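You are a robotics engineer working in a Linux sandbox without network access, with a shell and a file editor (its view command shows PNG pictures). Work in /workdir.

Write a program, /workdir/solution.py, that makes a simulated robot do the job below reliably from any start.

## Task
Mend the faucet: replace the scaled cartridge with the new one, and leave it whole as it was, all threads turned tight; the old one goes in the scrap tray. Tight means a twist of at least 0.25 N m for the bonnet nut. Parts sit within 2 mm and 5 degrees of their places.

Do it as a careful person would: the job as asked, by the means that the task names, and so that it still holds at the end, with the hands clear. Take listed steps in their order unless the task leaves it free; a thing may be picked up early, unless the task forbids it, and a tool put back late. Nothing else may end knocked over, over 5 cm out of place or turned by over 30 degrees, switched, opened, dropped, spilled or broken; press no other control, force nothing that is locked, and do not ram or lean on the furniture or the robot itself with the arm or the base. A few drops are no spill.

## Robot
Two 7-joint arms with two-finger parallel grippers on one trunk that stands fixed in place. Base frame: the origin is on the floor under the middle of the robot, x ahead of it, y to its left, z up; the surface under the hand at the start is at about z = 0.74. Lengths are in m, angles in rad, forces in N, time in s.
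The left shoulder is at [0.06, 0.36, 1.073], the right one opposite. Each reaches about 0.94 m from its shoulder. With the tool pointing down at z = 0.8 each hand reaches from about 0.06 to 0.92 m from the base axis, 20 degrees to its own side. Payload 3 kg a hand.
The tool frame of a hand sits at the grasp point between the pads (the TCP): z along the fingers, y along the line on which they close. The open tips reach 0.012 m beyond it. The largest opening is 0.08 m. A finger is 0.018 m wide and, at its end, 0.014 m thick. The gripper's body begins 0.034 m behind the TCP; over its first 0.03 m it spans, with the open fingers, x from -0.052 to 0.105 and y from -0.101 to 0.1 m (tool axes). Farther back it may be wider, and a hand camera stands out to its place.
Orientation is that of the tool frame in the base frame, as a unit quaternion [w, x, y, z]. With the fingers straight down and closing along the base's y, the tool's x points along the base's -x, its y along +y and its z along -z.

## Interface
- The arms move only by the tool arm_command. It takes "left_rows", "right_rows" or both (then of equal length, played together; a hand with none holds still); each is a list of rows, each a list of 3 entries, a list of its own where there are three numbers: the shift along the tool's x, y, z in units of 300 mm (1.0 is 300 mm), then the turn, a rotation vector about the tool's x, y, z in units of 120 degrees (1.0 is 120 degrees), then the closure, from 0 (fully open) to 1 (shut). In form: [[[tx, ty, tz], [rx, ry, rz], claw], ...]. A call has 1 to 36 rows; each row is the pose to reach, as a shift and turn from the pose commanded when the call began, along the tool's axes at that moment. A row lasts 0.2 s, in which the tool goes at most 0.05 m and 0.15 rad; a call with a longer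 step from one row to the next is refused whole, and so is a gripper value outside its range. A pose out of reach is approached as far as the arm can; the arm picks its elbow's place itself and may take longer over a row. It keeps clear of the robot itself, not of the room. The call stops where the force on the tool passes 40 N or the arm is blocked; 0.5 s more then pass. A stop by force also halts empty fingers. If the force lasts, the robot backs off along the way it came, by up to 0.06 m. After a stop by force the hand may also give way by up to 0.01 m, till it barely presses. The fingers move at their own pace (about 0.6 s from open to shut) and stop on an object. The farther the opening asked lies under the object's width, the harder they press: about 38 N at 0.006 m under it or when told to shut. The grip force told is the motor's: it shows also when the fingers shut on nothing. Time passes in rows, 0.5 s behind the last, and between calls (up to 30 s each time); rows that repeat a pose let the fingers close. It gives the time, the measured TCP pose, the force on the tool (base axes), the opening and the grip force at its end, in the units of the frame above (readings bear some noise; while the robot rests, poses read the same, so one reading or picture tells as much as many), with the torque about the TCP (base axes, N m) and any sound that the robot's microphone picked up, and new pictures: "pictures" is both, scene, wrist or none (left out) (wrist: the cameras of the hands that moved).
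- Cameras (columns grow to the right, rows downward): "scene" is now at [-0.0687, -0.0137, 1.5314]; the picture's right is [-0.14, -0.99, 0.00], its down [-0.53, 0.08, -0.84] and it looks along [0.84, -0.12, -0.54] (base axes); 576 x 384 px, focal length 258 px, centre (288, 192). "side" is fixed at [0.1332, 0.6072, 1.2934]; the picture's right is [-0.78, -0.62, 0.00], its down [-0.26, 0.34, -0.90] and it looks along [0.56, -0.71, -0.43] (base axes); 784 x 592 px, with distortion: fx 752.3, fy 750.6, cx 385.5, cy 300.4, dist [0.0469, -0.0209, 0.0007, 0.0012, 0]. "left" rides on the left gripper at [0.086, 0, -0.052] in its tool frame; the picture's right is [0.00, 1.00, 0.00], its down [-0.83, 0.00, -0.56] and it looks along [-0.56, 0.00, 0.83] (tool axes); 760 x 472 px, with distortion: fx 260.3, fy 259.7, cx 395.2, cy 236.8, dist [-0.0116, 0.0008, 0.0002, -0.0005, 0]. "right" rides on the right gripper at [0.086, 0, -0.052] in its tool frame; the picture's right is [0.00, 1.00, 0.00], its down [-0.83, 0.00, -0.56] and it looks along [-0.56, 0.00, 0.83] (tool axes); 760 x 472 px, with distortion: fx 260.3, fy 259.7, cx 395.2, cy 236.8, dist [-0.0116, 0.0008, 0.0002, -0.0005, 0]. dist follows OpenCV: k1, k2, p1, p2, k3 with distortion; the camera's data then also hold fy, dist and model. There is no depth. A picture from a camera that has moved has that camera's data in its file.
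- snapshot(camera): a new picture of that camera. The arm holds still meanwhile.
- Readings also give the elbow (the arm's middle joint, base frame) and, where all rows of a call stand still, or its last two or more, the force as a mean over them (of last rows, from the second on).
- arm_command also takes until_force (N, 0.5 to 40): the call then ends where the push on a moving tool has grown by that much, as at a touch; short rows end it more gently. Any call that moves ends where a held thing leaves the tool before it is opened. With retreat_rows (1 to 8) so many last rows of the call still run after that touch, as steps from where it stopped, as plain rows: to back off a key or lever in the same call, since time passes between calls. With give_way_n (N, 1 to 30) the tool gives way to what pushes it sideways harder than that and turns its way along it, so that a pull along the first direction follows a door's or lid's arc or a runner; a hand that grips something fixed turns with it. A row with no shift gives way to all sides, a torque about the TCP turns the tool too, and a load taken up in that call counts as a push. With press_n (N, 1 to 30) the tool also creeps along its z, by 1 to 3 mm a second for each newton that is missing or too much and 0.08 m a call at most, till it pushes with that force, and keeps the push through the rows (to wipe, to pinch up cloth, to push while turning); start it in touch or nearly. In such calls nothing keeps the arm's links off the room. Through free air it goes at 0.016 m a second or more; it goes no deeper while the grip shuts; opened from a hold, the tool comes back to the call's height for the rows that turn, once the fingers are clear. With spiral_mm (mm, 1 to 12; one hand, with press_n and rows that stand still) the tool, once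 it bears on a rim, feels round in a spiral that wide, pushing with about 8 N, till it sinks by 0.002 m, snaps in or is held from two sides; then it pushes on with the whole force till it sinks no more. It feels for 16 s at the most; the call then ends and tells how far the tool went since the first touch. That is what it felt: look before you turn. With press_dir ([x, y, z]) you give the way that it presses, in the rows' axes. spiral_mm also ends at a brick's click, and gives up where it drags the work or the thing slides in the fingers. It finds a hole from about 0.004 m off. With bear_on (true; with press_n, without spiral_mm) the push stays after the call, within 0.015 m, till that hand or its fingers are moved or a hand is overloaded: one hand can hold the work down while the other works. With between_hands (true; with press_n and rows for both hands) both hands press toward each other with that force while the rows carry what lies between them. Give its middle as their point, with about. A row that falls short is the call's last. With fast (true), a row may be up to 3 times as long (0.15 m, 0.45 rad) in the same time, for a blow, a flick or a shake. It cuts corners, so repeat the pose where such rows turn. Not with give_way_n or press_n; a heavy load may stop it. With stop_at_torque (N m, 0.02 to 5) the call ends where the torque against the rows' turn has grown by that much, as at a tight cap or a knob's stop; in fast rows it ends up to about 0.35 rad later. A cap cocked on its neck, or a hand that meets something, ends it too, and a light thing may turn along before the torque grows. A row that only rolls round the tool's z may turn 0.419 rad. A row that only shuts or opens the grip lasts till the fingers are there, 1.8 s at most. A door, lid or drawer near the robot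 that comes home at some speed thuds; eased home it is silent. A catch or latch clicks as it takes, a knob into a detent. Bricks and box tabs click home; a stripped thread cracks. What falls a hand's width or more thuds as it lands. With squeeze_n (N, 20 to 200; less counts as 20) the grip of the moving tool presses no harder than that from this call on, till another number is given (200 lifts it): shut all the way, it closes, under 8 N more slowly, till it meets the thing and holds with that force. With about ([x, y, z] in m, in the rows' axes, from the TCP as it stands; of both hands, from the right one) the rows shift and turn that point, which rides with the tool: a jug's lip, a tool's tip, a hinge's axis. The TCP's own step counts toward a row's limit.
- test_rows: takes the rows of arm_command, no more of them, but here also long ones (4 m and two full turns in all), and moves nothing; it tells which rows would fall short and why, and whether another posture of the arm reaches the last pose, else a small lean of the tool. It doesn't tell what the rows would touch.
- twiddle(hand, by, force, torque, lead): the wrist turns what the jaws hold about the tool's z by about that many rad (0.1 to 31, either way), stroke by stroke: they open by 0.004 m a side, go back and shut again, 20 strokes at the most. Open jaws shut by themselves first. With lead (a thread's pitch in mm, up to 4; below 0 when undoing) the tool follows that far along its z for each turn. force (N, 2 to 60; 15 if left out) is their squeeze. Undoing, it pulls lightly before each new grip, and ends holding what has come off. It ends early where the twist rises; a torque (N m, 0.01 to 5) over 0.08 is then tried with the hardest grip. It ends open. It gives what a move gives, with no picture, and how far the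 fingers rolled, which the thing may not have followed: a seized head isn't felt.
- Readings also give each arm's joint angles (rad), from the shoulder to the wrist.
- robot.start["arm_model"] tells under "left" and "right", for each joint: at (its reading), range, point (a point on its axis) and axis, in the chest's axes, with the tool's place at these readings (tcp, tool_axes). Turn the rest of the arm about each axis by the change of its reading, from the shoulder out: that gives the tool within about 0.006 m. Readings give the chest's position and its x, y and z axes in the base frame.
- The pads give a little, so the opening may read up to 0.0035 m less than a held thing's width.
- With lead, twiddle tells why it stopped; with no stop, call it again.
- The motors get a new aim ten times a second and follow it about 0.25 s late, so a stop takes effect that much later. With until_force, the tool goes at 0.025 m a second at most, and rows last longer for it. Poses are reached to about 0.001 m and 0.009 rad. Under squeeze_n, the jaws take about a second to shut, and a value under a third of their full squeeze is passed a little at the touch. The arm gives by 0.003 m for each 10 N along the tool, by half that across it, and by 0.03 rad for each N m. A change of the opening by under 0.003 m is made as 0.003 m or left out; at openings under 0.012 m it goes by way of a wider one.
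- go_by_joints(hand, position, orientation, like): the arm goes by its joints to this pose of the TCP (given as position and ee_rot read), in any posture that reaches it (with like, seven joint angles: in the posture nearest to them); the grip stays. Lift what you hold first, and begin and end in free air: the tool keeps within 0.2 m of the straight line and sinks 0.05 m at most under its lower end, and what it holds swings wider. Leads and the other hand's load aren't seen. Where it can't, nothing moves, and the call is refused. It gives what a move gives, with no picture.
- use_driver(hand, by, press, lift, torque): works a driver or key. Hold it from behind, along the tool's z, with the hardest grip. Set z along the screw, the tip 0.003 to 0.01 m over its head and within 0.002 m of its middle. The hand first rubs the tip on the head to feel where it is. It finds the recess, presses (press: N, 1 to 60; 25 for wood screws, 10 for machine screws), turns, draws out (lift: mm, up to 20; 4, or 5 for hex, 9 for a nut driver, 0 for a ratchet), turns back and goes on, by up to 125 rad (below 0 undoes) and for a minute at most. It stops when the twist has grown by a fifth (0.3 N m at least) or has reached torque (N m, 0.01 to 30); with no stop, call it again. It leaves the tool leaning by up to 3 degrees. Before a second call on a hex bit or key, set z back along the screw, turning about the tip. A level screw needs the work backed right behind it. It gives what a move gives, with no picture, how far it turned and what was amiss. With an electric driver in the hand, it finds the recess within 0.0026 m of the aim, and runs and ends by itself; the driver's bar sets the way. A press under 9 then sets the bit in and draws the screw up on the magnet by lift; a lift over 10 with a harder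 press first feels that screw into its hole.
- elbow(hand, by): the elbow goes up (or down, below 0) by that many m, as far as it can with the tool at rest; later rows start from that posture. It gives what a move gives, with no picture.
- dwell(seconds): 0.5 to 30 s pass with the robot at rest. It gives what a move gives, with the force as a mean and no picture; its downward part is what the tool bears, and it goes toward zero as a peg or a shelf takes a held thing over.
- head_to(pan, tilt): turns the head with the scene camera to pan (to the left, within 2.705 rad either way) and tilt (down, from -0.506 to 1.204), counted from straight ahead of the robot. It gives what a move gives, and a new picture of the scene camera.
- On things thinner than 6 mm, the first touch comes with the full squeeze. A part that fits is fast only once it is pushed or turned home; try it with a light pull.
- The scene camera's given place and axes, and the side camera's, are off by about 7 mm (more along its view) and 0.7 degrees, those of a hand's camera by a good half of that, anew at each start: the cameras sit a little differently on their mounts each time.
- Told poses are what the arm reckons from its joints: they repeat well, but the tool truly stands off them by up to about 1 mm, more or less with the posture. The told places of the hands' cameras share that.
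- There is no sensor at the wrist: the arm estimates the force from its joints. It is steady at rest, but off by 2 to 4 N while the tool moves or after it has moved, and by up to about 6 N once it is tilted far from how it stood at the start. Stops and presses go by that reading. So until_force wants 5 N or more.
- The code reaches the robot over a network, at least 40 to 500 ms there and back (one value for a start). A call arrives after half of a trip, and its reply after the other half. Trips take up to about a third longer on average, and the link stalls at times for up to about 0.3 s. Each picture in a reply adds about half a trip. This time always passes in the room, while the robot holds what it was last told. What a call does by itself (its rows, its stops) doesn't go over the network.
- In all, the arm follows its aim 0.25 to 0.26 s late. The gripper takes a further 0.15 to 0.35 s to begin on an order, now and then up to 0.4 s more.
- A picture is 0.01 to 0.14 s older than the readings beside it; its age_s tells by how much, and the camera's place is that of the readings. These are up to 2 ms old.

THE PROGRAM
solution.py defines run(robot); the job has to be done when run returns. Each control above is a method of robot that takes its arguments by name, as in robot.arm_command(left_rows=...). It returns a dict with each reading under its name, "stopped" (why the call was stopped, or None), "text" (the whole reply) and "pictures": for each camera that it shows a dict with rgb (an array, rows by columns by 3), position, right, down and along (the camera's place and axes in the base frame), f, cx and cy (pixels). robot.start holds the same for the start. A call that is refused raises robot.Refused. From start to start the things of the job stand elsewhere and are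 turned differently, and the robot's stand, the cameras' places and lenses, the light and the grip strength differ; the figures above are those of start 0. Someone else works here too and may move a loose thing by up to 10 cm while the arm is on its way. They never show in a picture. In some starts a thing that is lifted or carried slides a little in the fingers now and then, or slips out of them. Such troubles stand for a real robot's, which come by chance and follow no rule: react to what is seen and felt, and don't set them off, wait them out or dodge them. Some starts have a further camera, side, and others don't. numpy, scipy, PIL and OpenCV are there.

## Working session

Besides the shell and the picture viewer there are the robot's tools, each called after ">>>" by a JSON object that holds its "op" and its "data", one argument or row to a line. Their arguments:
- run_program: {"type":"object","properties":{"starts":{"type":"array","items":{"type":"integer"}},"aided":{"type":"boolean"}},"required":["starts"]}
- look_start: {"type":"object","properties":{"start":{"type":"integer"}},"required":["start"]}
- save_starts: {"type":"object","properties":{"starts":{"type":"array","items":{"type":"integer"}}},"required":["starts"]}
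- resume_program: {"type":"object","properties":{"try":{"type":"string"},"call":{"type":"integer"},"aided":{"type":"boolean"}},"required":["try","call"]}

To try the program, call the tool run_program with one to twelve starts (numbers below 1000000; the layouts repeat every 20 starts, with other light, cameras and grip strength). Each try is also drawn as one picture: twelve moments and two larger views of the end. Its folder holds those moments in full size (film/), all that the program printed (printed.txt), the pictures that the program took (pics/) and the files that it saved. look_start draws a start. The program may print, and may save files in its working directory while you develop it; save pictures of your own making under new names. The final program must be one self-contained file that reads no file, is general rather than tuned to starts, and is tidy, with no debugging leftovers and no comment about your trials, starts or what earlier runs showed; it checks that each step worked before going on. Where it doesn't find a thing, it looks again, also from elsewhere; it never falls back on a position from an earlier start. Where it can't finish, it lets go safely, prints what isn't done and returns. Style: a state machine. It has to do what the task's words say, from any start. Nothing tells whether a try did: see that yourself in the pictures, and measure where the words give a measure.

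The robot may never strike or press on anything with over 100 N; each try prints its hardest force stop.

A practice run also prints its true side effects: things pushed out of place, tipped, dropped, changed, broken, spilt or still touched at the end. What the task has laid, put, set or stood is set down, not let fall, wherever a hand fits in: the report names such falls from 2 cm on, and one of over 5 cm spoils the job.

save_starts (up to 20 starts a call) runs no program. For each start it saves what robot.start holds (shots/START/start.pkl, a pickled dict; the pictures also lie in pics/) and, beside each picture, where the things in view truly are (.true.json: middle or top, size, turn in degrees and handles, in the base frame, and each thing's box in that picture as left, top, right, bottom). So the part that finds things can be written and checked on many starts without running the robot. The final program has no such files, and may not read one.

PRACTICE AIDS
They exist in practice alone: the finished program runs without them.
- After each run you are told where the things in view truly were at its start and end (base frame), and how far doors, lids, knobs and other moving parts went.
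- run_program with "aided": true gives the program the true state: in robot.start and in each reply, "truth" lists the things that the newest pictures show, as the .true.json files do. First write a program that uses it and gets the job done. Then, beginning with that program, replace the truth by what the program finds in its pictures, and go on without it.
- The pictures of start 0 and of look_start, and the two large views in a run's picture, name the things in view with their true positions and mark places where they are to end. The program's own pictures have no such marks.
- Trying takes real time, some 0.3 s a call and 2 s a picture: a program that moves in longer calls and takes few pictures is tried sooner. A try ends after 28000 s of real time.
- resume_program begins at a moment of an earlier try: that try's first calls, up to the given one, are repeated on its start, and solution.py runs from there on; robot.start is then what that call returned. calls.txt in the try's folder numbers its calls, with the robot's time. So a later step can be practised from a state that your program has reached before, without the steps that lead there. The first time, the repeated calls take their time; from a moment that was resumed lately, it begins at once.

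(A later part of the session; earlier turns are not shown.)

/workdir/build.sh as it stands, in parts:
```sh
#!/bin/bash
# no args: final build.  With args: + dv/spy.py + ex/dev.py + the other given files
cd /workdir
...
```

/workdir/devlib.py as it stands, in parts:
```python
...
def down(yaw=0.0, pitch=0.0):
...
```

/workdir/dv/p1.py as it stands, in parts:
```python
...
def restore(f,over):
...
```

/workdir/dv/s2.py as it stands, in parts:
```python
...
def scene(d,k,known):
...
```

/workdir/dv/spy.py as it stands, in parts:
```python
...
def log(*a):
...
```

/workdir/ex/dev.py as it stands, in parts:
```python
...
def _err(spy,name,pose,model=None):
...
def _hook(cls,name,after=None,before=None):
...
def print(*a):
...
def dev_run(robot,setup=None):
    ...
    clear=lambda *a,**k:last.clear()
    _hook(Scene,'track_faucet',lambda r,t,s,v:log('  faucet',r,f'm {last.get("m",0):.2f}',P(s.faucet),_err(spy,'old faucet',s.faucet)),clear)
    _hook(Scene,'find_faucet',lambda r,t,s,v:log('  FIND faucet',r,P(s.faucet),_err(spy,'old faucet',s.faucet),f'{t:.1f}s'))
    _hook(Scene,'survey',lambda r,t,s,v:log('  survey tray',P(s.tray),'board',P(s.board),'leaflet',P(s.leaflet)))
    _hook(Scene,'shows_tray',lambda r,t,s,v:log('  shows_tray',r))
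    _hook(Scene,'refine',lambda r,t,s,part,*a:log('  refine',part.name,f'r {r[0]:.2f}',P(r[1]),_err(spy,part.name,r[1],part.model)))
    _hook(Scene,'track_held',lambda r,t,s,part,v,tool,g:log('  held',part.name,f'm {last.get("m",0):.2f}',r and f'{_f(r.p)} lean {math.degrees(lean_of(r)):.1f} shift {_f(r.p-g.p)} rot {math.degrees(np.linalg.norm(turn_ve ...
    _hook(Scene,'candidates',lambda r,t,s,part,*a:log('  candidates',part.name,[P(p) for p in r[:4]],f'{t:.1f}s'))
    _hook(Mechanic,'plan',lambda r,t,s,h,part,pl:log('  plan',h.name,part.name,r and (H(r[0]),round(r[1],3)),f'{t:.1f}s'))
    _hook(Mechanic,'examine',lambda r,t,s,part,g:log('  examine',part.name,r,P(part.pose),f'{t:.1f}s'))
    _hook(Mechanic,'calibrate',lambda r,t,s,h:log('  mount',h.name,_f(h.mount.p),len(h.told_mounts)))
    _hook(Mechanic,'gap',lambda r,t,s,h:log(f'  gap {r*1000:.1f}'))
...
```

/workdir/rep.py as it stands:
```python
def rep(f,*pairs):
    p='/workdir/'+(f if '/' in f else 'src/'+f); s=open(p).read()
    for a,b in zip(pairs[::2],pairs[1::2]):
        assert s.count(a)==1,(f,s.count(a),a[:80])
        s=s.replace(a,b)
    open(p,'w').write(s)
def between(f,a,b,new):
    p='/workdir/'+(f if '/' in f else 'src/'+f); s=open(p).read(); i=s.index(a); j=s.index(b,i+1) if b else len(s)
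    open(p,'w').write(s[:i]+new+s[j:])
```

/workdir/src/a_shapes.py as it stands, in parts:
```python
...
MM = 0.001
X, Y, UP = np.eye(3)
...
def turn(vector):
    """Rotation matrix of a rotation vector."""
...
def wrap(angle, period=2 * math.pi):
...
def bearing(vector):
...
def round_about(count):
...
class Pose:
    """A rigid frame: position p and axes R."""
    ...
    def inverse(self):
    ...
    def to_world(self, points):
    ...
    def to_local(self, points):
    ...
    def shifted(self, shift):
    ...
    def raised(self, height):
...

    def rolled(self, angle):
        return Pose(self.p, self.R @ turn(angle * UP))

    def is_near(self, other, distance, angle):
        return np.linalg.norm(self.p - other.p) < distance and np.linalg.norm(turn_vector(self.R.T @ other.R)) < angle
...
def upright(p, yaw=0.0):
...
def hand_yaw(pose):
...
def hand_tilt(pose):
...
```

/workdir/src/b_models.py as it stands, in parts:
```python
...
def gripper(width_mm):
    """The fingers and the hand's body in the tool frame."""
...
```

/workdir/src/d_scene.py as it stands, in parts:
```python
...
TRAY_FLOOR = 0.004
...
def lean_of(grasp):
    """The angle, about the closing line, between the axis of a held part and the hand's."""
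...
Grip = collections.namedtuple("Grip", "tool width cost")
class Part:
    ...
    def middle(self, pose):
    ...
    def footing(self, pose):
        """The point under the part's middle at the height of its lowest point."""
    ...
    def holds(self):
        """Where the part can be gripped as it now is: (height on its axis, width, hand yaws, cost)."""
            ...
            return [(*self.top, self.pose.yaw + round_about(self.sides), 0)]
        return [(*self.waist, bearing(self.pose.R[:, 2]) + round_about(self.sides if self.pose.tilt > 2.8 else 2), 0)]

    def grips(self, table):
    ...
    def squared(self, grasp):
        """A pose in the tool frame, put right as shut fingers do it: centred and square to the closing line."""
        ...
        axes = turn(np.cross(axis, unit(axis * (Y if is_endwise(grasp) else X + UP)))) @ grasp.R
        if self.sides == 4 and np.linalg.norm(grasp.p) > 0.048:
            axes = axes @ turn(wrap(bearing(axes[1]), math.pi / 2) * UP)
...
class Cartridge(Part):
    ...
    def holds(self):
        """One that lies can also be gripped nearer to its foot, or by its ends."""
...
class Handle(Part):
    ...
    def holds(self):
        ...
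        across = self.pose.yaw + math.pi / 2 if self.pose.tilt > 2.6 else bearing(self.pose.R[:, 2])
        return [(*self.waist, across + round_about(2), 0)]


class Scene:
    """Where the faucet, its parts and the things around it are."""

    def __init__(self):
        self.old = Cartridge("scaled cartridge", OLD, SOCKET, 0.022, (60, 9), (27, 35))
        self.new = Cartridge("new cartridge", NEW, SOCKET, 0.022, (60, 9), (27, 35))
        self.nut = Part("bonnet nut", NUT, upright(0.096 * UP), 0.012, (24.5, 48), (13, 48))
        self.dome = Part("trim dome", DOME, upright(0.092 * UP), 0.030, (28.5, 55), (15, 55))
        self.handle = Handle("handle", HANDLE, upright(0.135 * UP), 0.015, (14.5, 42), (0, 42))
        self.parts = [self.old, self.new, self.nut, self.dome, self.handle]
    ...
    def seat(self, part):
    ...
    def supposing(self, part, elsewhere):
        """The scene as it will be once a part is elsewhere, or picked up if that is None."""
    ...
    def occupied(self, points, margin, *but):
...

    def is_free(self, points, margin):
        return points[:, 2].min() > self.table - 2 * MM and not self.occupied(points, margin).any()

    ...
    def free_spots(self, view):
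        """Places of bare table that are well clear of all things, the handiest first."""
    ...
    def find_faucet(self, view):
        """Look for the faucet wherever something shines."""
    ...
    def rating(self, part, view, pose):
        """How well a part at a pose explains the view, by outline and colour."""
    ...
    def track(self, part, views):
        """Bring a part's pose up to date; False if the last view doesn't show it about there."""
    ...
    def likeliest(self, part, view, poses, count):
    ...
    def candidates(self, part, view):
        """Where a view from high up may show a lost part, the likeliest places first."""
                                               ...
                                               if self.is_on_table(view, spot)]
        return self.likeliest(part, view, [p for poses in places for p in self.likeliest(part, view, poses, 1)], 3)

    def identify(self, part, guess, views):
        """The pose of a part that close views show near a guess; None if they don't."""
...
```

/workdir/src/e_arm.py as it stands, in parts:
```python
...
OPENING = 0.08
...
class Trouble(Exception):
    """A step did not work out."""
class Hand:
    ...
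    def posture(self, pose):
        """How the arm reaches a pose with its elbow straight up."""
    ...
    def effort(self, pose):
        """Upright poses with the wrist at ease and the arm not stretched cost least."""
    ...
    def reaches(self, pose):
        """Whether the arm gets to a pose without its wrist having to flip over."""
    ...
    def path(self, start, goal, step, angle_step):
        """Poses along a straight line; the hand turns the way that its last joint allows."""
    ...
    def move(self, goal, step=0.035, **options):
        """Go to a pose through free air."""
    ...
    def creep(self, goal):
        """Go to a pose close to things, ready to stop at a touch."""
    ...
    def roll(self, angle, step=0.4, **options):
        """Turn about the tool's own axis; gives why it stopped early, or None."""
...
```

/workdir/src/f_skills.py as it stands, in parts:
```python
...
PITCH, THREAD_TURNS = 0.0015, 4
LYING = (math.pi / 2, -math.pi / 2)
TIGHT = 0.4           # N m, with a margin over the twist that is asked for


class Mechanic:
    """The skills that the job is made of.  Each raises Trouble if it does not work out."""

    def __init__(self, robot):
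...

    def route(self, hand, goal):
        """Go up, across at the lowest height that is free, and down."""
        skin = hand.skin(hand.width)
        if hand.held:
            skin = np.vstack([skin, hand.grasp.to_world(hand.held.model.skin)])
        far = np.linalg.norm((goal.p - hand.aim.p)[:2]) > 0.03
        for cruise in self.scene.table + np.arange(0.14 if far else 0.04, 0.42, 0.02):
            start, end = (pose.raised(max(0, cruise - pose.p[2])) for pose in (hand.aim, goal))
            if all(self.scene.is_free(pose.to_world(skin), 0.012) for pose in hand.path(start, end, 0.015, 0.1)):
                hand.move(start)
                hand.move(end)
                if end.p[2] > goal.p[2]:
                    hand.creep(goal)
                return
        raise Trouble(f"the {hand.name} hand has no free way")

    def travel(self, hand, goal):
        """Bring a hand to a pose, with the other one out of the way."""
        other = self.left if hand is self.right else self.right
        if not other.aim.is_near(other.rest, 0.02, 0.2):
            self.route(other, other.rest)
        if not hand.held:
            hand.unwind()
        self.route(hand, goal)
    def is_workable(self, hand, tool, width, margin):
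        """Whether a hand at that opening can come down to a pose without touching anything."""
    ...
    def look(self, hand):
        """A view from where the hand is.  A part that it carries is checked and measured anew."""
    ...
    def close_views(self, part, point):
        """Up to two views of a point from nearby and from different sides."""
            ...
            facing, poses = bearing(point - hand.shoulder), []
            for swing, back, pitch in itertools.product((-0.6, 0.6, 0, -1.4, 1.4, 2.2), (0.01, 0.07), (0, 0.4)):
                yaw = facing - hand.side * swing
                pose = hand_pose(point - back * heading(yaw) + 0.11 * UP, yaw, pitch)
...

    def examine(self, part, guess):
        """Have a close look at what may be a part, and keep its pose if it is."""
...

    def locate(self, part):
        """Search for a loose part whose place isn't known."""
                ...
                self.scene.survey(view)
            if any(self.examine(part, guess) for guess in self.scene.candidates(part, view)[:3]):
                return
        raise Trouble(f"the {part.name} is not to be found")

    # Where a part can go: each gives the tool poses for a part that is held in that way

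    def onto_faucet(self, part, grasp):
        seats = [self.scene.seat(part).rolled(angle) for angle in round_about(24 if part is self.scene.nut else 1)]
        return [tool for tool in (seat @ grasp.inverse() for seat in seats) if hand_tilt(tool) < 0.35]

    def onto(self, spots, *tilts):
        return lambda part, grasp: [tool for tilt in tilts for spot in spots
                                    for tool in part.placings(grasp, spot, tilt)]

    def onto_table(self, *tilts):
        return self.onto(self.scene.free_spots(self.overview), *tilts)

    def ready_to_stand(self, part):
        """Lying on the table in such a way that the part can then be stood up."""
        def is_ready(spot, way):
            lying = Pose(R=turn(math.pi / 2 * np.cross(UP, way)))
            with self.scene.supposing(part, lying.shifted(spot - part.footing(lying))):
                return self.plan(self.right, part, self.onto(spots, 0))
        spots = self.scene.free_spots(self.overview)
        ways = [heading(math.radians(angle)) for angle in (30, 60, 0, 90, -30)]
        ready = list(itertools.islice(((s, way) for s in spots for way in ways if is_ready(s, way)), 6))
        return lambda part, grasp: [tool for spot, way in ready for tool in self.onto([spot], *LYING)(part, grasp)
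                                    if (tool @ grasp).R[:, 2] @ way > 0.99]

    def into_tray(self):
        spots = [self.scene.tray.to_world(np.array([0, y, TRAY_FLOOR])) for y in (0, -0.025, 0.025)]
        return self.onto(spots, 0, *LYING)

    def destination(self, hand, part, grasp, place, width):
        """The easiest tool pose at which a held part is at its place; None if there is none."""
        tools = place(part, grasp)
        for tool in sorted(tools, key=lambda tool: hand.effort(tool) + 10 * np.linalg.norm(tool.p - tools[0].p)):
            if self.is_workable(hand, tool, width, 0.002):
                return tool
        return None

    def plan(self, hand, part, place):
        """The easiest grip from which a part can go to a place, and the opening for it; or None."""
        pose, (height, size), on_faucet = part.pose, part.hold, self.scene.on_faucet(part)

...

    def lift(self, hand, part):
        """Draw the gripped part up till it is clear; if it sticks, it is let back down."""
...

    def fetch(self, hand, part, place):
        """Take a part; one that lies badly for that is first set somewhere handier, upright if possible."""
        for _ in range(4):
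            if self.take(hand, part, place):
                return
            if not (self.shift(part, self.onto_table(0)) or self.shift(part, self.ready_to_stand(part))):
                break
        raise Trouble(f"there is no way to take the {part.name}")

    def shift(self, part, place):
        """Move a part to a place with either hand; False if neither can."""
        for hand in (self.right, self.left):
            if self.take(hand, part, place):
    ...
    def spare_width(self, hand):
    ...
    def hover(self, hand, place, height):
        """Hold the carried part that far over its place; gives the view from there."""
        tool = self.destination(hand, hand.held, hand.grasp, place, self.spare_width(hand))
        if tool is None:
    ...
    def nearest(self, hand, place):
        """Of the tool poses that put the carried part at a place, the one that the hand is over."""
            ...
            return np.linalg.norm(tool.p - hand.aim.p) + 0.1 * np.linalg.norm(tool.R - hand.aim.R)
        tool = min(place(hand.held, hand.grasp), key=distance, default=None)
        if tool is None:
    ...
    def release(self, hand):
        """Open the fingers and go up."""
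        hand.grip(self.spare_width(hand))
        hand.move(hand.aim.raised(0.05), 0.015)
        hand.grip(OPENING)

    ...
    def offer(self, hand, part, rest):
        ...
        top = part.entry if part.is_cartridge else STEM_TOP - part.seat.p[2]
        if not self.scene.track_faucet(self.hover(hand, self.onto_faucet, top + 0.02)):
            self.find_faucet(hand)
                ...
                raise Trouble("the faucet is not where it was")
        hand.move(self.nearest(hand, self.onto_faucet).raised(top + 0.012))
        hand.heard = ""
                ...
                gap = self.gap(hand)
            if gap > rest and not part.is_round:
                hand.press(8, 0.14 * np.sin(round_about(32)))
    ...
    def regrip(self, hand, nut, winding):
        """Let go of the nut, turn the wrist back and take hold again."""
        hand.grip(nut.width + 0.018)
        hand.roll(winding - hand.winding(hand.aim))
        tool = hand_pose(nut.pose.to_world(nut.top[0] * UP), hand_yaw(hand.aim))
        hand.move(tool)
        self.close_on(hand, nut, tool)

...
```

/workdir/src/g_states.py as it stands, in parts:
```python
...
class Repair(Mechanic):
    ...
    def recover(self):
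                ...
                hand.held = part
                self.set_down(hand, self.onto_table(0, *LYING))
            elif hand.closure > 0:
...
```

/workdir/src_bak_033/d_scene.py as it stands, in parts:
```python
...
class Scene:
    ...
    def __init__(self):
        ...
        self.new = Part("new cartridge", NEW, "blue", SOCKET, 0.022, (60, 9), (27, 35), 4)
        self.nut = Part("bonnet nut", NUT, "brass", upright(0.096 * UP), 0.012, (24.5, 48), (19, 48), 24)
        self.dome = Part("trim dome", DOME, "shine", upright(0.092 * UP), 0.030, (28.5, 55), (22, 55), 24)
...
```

```bash
cd /workdir && python - <<'EOF'
from rep import *
rep('d_scene.py','(60, 9), (27, 35))\n        self.new','(61.5, 9), (27, 35))\n        self.new','(60, 9), (27, 35))\n        self.nut','(61.5, 9), (27, 35))\n        self.nut',
'(24.5, 48), (13, 48)','(24.5, 48), (19, 48)','(28.5, 55), (15, 55)','(28.5, 55), (24, 55)','(14.5, 42), (0, 42)','(14.5, 42), (1, 42)',
'''        return [(*self.waist, bearing(self.pose.R[:, 2]) + round_about(self.sides if self.pose.tilt > 2.8 else 2), 0)]
''','''        yaws = bearing(self.pose.R[:, 2]) + round_about(self.sides if self.pose.tilt > 2.8 else 2)
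        return [(self.waist[0] if self.pose.tilt < 2.2 else 0.012, self.waist[1], yaws, 0)]
''','''        return [(*self.waist, across + round_about(2), 0)]
''','''        return [(*self.waist, across + round_about(2), 0)]

    def placings(self, grasp, spot, tilt):
        """Gripped by its rim it is stood on its edge, or just over that, and tips onto its base by itself."""
        if tilt or abs(grasp.R[1, 0]) < 0.7:
            return super().placings(grasp, spot, tilt)
        tools = super().placings(grasp, spot, math.copysign(0.3, lean_of(grasp)))
        return [tool.raised(max(0, spot[2] + 0.015 - tool.p[2])) for tool in tools]
''','''        return self.likeliest(part, view, [p for poses in places for p in self.likeliest(part, view, poses, 1)], 3)
''','''        found = [pose for poses in places for pose in self.likeliest(part, view, poses, 1)]
        return sorted(found, key=lambda pose: np.linalg.norm(pose.p - self.faucet.p) - self.rating(part, view, pose))
''','''    def is_near(self''' if 0 else '''        if self.sides == 4 and np.linalg.norm(grasp.p) > 0.048:''','''        if self.sides == 4 and np.linalg.norm(grasp.p) > 0.048:''')
rep('a_shapes.py','''    def rolled(self, angle):''','''    def backed(self, distance):
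        return self.shifted(-distance * self.R[:, 2])

    def rolled(self, angle):''')
between('f_skills.py','    def route(self','    def travel(','''    def route(self, hand, goal):
        """Go up, across at the lowest height that is free, and down.  A load is not kept high for long."""
        skin = hand.skin(hand.width)
        if hand.held:
            skin = np.vstack([skin, hand.grasp.to_world(hand.held.model.skin)])

        def is_clear(pose):
            return self.scene.is_free(pose.to_world(skin), 0.012, floor=0.05 if far else 0.0)

        far = np.linalg.norm((goal.p - hand.aim.p)[:2]) > 0.03
        for cruise in self.scene.table + np.arange(0.14 if far and not hand.held else 0.04, 0.42, 0.02):
            start, end = (pose.raised(max(0, cruise - pose.p[2])) for pose in (hand.aim, goal))
            if all(map(is_clear, hand.path(start, end, 0.015, 0.1))):
                hand.move(start)
                hand.move(end)
                if hand.held and far:
                    hand.move([end, *itertools.takewhile(is_clear, hand.path(end, goal, 0.01, 0.1))][-1])
                if end.p[2] > goal.p[2]:
                    hand.creep(goal)
                return
        raise Trouble(f"the {hand.name} hand has no free way")

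''')
rep('d_scene.py','''    def is_free(self, points, margin):
        return points[:, 2].min() > self.table - 2 * MM and''','''    def is_free(self, points, margin, floor=0.0):
        return points[:, 2].min() > self.table + floor - 2 * MM and''')
between('f_skills.py','    def examine(self','    def locate(','')
rep('f_skills.py','''            if any(self.examine(part, guess) for guess in self.scene.candidates(part, view)[:3]):
                return
''','''            for guess in self.scene.candidates(part, view)[:2]:
                with self.scene.supposing(part, guess):
                    views = self.close_views(part, part.middle(guess) + 0.005 * UP)
                part.pose = self.scene.identify(part, guess, views) if views else None
                if part.pose is not None:
                    return
''')
between('f_skills.py','    # Where a part can go','    def lift(','''    # Where a part can go

    def onto_faucet(self):
        def tools(part, grasp):
            seats = [self.scene.seat(part).rolled(angle) for angle in round_about(24 if part is self.scene.nut else 1)]
            return [tool for tool in (seat @ grasp.inverse() for seat in seats) if hand_tilt(tool) < 0.35]
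        return Place(tools)

    def onto(self, spots, tilts):
        return Place(lambda part, grasp: [tool for tilt in tilts for spot in spots
                                          for tool in part.placings(grasp, spot, tilt)])

    def onto_table(self, tilts=STANDING):
        return self.onto(self.scene.free_spots(self.overview), tilts)

    def into_tray(self):
        spots = [self.scene.tray.to_world(np.array([0, y, TRAY_FLOOR])) for y in (0, -0.025, 0.025)]
        return self.onto(spots, STANDING + LYING)

    def on_the_way(self, tilts, onward):
        """Resting on the table in such a way that the part can then go on to a place."""
        known = {}

        def suits(part, pose):
            way = pose.R[:, 2 if tilts is LYING else 0]
            key = (*np.round(part.footing(pose)[:2] / 0.02), round(bearing(way) / 0.26))
            if key not in known:
                with self.scene.supposing(part, pose):
                    known[key] = self.plan(self.right, part, onward) is not None
            return known[key]
        return Place(self.onto_table(tilts).tools, suits)

    def destination(self, hand, part, grasp, place, width, start):
        """The easiest tool pose, coming from start, at which a held part is at its place; or None."""
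        def cost(tool):
            return hand.effort(tool) + 0.5 * swing(start, tool) + 10 * np.linalg.norm(tool.p - tools[0].p)

        tools = place.tools(part, grasp)
        for tool in sorted(filter(hand.reaches, tools), key=cost):
            if all(self.is_workable(hand, pose, width, 0.002) for pose in (tool, tool.backed(0.025))):
                if place.suits(part, tool @ grasp):
                    return tool
        return None

    def plan(self, hand, part, place):
        """The easiest grip from which a part can go to a place, and the opening for it; or None."""
        pose, on_faucet = part.pose, self.scene.on_faucet(part)
        skin = pose.to_world(part.model.skin)

        def cost(grip):
            return grip.cost + hand.effort(grip.tool) + 0.3 * swing(hand.aim, grip.tool)

        def options(margin, spare):
            for grip in grips:
                tool, opening = grip.tool, min(OPENING, grip.width + spare)
                fits = not gripper(round(opening / MM)).holds(tool.to_local(skin)).any()
                if fits and self.is_workable(hand, tool, opening, 0.002 if on_faucet else margin):
                    end = self.destination(hand, part, part.squared(tool.inverse() @ pose), place, opening, tool)
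                    if end:
                        yield cost(grip) + 0.5 * hand.effort(end), grip, opening

        threaded = on_faucet and part is self.scene.nut and part.stands
        grips = sorted((grip for grip in part.grips(self.scene.table)
                        if hand.reaches(grip.tool) and (not threaded or hand_tilt(grip.tool) < 0.1)), key=cost)
        for margin, spare in ((0.008, 0.024), (0.002, 0.024), (0.001, 0.012)):
            with self.scene.supposing(part, None):
                best = min(itertools.islice(options(margin, spare), 6), key=lambda option: option[0], default=None)
            if best:
                return best[1:]
        return None

    # Fetching

    def close_on(self, hand, part, grip, views=()):
        """With the open fingers about a part: look, centre them and shut them."""
        point = UP * part.pose.to_local(grip.tool.p)
        before = part.pose.to_world(point)
        if self.scene.track(part, [*views, self.look(hand)]):
            hand.creep(grip.tool.shifted(part.pose.to_world(point) - before))
        hand.grip(0)
        if not -0.005 < hand.width - grip.width < (0.008 if isinstance(part, Cartridge) else 0.003):
            raise Trouble(f"the fingers missed the {part.name}")

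    def take(self, hand, part, place):
        """Pick a part up, or off the faucet, so that it can go to a place; False if no grip allows that."""
        views = []
        for _ in range(6):
            self.locate(part)
            planned = self.plan(hand, part, place)
            if planned is None:
                return False
            grip, opening = planned
            if views and hand.aim.is_near(grip.tool.raised(0.05), 0.008, 0.15):
                break
            hand.grip(OPENING)
            self.travel(hand, grip.tool.raised(0.05))
            views = views[-1:] + [self.look(hand)]
            if not self.scene.track(part, views):
                views = []
                if part.seated:
                    self.find_faucet(hand)
                else:
                    part.pose = None
        else:
            raise Trouble(f"the {part.name} does not stay in its place")
        hand.grip(opening)
        hand.creep(grip.tool.raised(0.035))
        hand.creep(grip.tool)
        self.close_on(hand, part, grip, views)
        self.lift(hand, part)
        return True

''')
between('f_skills.py','    def fetch(self','    def shift(','''    def fetch(self, hand, part, place):
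        """Take a part; one that lies badly for that is first set somewhere handier, upright if possible."""
        for _ in range(5):
            if self.take(hand, part, place):
                return
            standing = self.onto_table()
            lying = self.on_the_way(LYING, standing)
            if not any(self.shift(part, stage) for stage in (standing, lying, self.on_the_way(UPTURNED, lying))):
                break
        raise Trouble(f"there is no way to take the {part.name}")

''')
s=open('src/f_skills.py').read()
s=s.replace('self.onto_faucet, top','self.onto_faucet(), top').replace('self.nearest(hand, self.onto_faucet)','self.nearest(hand, self.onto_faucet())')
open('src/f_skills.py','w').write(s)
rep('f_skills.py','place, self.spare_width(hand))','place, self.spare_width(hand), hand.aim)','min(place(hand.held','min(place.tools(hand.held',
'''LYING = (math.pi / 2, -math.pi / 2)
''','''STANDING, LYING, UPTURNED = (0,), (math.pi / 2, -math.pi / 2), (math.pi,)
''','''

class Mechanic:''','''
# tools(part, grasp) gives the tool poses that put a held part there, and suits(part, pose) sifts them.
Place = collections.namedtuple("Place", "tools suits", defaults=[lambda part, pose: True])


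def swing(start, end):
    return abs(wrap(hand_yaw(end) - hand_yaw(start)))


class Mechanic:''','''        """Open the fingers and go up."""
        hand.grip(self.spare_width(hand))
        hand.move(hand.aim.raised(0.05), 0.015)
''','''        """Open the fingers, draw them back and go up."""
        hand.grip(self.spare_width(hand))
        hand.move(hand.aim.backed(0.025), 0.01)
        hand.move(hand.aim.raised(0.025), 0.015)
''','not part.is_round','part.sides <= 4','''        hand.grip(nut.width + 0.018)
        hand.roll(winding''','''        hand.grip(nut.top[1] + 0.018)
        hand.roll(winding''','self.close_on(hand, nut, tool)','self.close_on(hand, nut, Grip(tool, nut.top[1], 0))','''        hand.grip(nut.width + 0.018)
        return''','''        hand.grip(nut.top[1] + 0.018)
        return''','''            for swing, back, pitch in itertools.product((-0.6, 0.6, 0, -1.4, 1.4, 2.2), (0.01, 0.07), (0, 0.4)):
                yaw = facing - hand.side * swing''','''            for aside, back, pitch in itertools.product((-0.6, 0.6, 0, -1.4, 1.4, 2.2), (0.01, 0.07), (0, 0.4)):
                yaw = facing - hand.side * aside''')
s=open('src/g_states.py').read()
s=s.replace('self.onto_faucet)','self.onto_faucet())').replace('self.onto_table(0)','self.onto_table()').replace('self.onto_table(0, *LYING)','self.onto_table(STANDING + LYING + UPTURNED)')
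open('src/g_states.py','w').write(s)
s=open('ex/dev.py').read()
s=s.replace("H(r[0]),round(r[1],3)","H(r[0].tool),round(r[1],3)").replace("_hook(Mechanic,'examine',lambda r,t,s,part,g:log('  examine',part.name,r,P(part.pose),f'{t:.1f}s'))","_hook(Scene,'identify',lambda r,t,s,part,g,v:log('  examine',part.name,P(r),r and _err(spy,part.name,r,part.model),f'{t:.1f}s'))")
s=s.replace("_hook(Mechanic,'plan',lambda r,t,s,h,part,pl:log(","depth=[0]\n    _hook(Mechanic,'plan',before=lambda *a:depth.append(0),after=lambda r,t,s,h,part,pl:(depth.pop() or len(depth)>1) or log(")
open('ex/dev.py','w').write(s)
EOF
grep -n "is_round\|is_cartridge\|\.hold\b\|part.width\|nut.width" src/*.py
cat > dv/p3.py <<'EOF'
# planner coverage over random landing places
import sys; sys.path.insert(0,'/workdir')
from dv.p1 import *
def simulate(job,part,hand,place,verbose=False):
    S=job.scene; out=[]
    for _ in range(5):
        if job.plan(hand,part,place): return out
        standing=job.onto_table(); lying=job.on_the_way(LYING,standing); got=None
        for n,pl in zip('SLU',(standing,lying,job.on_the_way(UPTURNED,lying))):
            for h in (job.right,job.left):
                r=job.plan(h,part,pl)
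                if r: got=h; break
            if got: break
        if not got: return out+['FAIL']
        T=r[0].tool; g=part.squared(T.inverse()@part.pose); part.pose=None; e=job.destination(got,part,g,pl,r[1],T); p=e@g
        if verbose: print('   ',n,got.name,H(T),np.array(got.posture(T)),'->',H(e),np.array(got.posture(e)))
        if n=='S': p=upright(part.footing(p)*[1,1,0]+S.table*UP,p.yaw)
        part.pose=p; out.append(n+got.name[0])
    return out+['LOOP']
if __name__=='__main__':
    pn,lean,N=sys.argv[1],eval(sys.argv[2]),int(sys.argv[3]); rng=np.random.default_rng(1); cnt=collections.Counter(); tt=[]
    runs=[r for r in sorted(glob.glob('runs/030_start*'))]
    for i in range(N):
        run=runs[i%len(runs)]; f=glob.glob(f'{run}/005_*')[0]; job,d=restore(sorted(glob.glob(f'{run}/*_pull_dome.pkl'))[0],f); S=job.scene; part=getattr(S,pn)
        for p in {'handle':[],'dome':[],'nut':[S.dome],'old':[S.dome,S.nut],'new':[S.dome,S.nut]}[pn]:
            p.seated=False; p.pose=None; p.pose=upright(S.free_spots(job.overview)[0])
        part.seated=False; part.pose=None
        for _ in range(200):
            c=S.faucet.p+[-0.05,0,0]+rng.normal(0,[0.11,0.13,0]); p=Pose(R=turn(rng.uniform(0,7)*UP)@turn(lean[0]*Y)@turn(lean[1]*X)); p=p.shifted(c-part.footing(p))
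            if c[0]>0.33 and c[0]<S.leaflet.p[0]-0.02 and not S.occupied(p.to_world(part.model.skin),0.001).any() and not S.occupied(c[None]+0.003*UP,0).any(): break
        part.pose=p; hand,place=(job.left,job.into_tray()) if pn=='old' else (job.right,job.onto_faucet())
        t=time.time(); r=simulate(job,part,hand,place,len(sys.argv)>4); tt.append(time.time()-t); cnt[' '.join(r)]+=1
        if r[-1:] in (['FAIL'],['LOOP']): print(run[9:],r,'at',c[:2],'rel',(c-S.faucet.p)[:2],'axis',round(math.degrees(bearing(p.R[:,2]))),'x',round(math.degrees(p.yaw)),f'{tt[-1]:.0f}s')
    print(pn,lean,dict(cnt),f'mean {np.mean(tt):.1f}s max {max(tt):.0f}s')
EOF
export OMP_NUM_THREADS=1; (python dv/p3.py new "(1.5708,0)" 40; python dv/p3.py dome "(1.5708,0)" 30;  python dv/p3.py dome "(3.1415,0)" 20) > /tmp/o1 2>&1 & (python dv/p3.py handle "(0.2,1.5708)" 30; python dv/p3.py handle "(-0.06,3.1415)" 30) > /tmp/o2 2>&1; wait; cat /tmp/o1 /tmp/o2
```

```text
src/f_skills.py:353:        top = part.entry if part.is_cartridge else STEM_TOP - part.seat.p[2]
Still running in the background as job /tmp/bash_jobs.1000/45beb078ebee (pid 6309).
```

```bash
cd /workdir; cat /tmp/bash_jobs.1000/45beb078ebee/rc 2>/dev/null; ps aux | grep p3.py | head; echo; cat /tmp/o1 | tail -30; echo ----; cat /tmp/o2 | tail -30; wc -l src/*.py
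```

```text
agent     6339  0.0  0.0   4320  2640 ?        S    08:27   0:00 grep p3.py

start28 ['FAIL'] at [ 0.83 -0.06] rel [ 0.14 -0.01] axis 103 x -77 0s
start3 ['FAIL'] at [0.5  0.01] rel [-0.13  0.06] axis -125 x 55 2s
start26 ['FAIL'] at [0.77 0.08] rel [0.08 0.13] axis 51 x -129 1s
start28 ['FAIL'] at [ 0.5  -0.11] rel [-0.18 -0.06] axis 62 x -118 1s
start21 ['FAIL'] at [0.63 0.02] rel [-0.06  0.12] axis 33 x -147 2s
start25 ['FAIL'] at [0.75 0.06] rel [0.02 0.11] axis 7 x -173 1s
start28 ['FAIL'] at [ 0.79 -0.06] rel [ 0.1  -0.01] axis 27 x -153 0s
start25 ['FAIL'] at [ 0.79 -0.17] rel [ 0.06 -0.12] axis 154 x -26 0s
start27 ['FAIL'] at [0.62 0.11] rel [-0.01  0.15] axis 38 x -142 1s
start28 ['FAIL'] at [0.75 0.06] rel [0.07 0.11] axis 124 x -56 0s
start21 ['FAIL'] at [0.64 0.02] rel [-0.04  0.12] axis -138 x 42 1s
start25 ['FAIL'] at [0.7 0.1] rel [-0.03  0.14] axis 169 x -11 1s
new (1.5708, 0) {'Lr Sr': 22, 'Sr': 3, 'Lr Lr Sr': 1, 'FAIL': 12, 'Ll Sr': 2} mean 2.9s max 9s
start21 ['FAIL'] at [0.59 0.17] rel [-0.09  0.27] axis 16 x -164 0s
start25 ['FAIL'] at [0.75 0.07] rel [0.02 0.12] axis 77 x -103 0s
start3 ['FAIL'] at [ 0.78 -0.06] rel [ 0.14 -0.01] axis 103 x -77 0s
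start21 ['FAIL'] at [ 0.55 -0.04] rel [-0.13  0.06] axis -125 x 55 0s
start25 ['FAIL'] at [ 0.65 -0.17] rel [-0.09 -0.12] axis 31 x -149 0s
start28 ['FAIL'] at [0.64 0.07] rel [-0.05  0.11] axis -37 x 143 0s
start3 ['FAIL'] at [ 0.64 -0.17] rel [ 0.   -0.12] axis 10 x -170 0s
start22 ['FAIL'] at [ 0.64 -0.08] rel [-0.09 -0.03] axis -37 x 143 0s
dome (1.5708, 0) {'Lr Sr': 13, 'FAIL': 8, 'Sr': 6, 'Sl': 2, 'Ll Sr': 1} mean 0.8s max 3s
----
start18 ['FAIL'] at [0.67 0.01] rel [-0.01  0.11] axis -70 x 20 0s
start27 ['FAIL'] at [0.65 0.07] rel [0.02 0.12] axis -13 x 77 0s
start22 ['FAIL'] at [0.66 0.06] rel [-0.07  0.11] axis 61 x 151 0s
start25 ['Sl', 'Sr', 'Sr', 'Sr', 'Sr', 'LOOP'] at [0.6  0.01] rel [-0.13  0.06] axis 145 x -125 2s
start27 ['FAIL'] at [ 0.54 -0.01] rel [-0.09  0.04] axis 149 x -121 1s
start22 ['FAIL'] at [0.82 0.08] rel [0.08 0.13] axis -39 x 51 0s
start22 ['FAIL'] at [0.68 0.07] rel [-0.06  0.12] axis -57 x 33 0s
start25 ['Sl', 'Sr', 'Sr', 'Sr', 'Sr', 'LOOP'] at [0.6  0.06] rel [-0.13  0.11] axis 157 x -113 2s
start26 ['FAIL'] at [0.7  0.06] rel [0.02 0.11] axis -83 x 7 0s
handle (0.2, 1.5708) {'FAIL': 7, 'Sr': 11, 'Ll Sr': 1, 'Sl': 3, 'Lr Sr': 6, 'Sl Sr Sr Sr Sr LOOP': 2} mean 0.7s max 2s
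start18 ['FAIL'] at [0.67 0.01] rel [-0.01  0.11] axis 20 x 20 0s
start27 ['FAIL'] at [0.65 0.07] rel [0.02 0.12] axis 77 x 77 0s
start18 ['FAIL'] at [ 0.77 -0.05] rel [0.08 0.05] axis 39 x 40 0s
start22 ['FAIL'] at [0.66 0.06] rel [-0.07  0.11] axis 151 x 151 0s
start22 ['FAIL'] at [0.82 0.08] rel [0.08 0.13] axis 51 x 51 0s
start22 ['FAIL'] at [0.68 0.07] rel [-0.06  0.12] axis 33 x 33 0s
start26 ['FAIL'] at [0.7  0.06] rel [0.02 0.11] axis 7 x 7 0s
handle (-0.06, 3.1415) {'FAIL': 7, 'Lr Sr': 9, 'Ul Lr Sr': 1, 'Ll Sr': 3, 'Ur Lr Sr': 9, 'Lr Sr Sr': 1} mean 1.4s max 3s
  300 src/a_shapes.py
   57 src/b_models.py
  235 src/c_vision.py
  388 src/d_scene.py
  174 src/e_arm.py
  439 src/f_skills.py
  145 src/g_states.py
 1738 total
```

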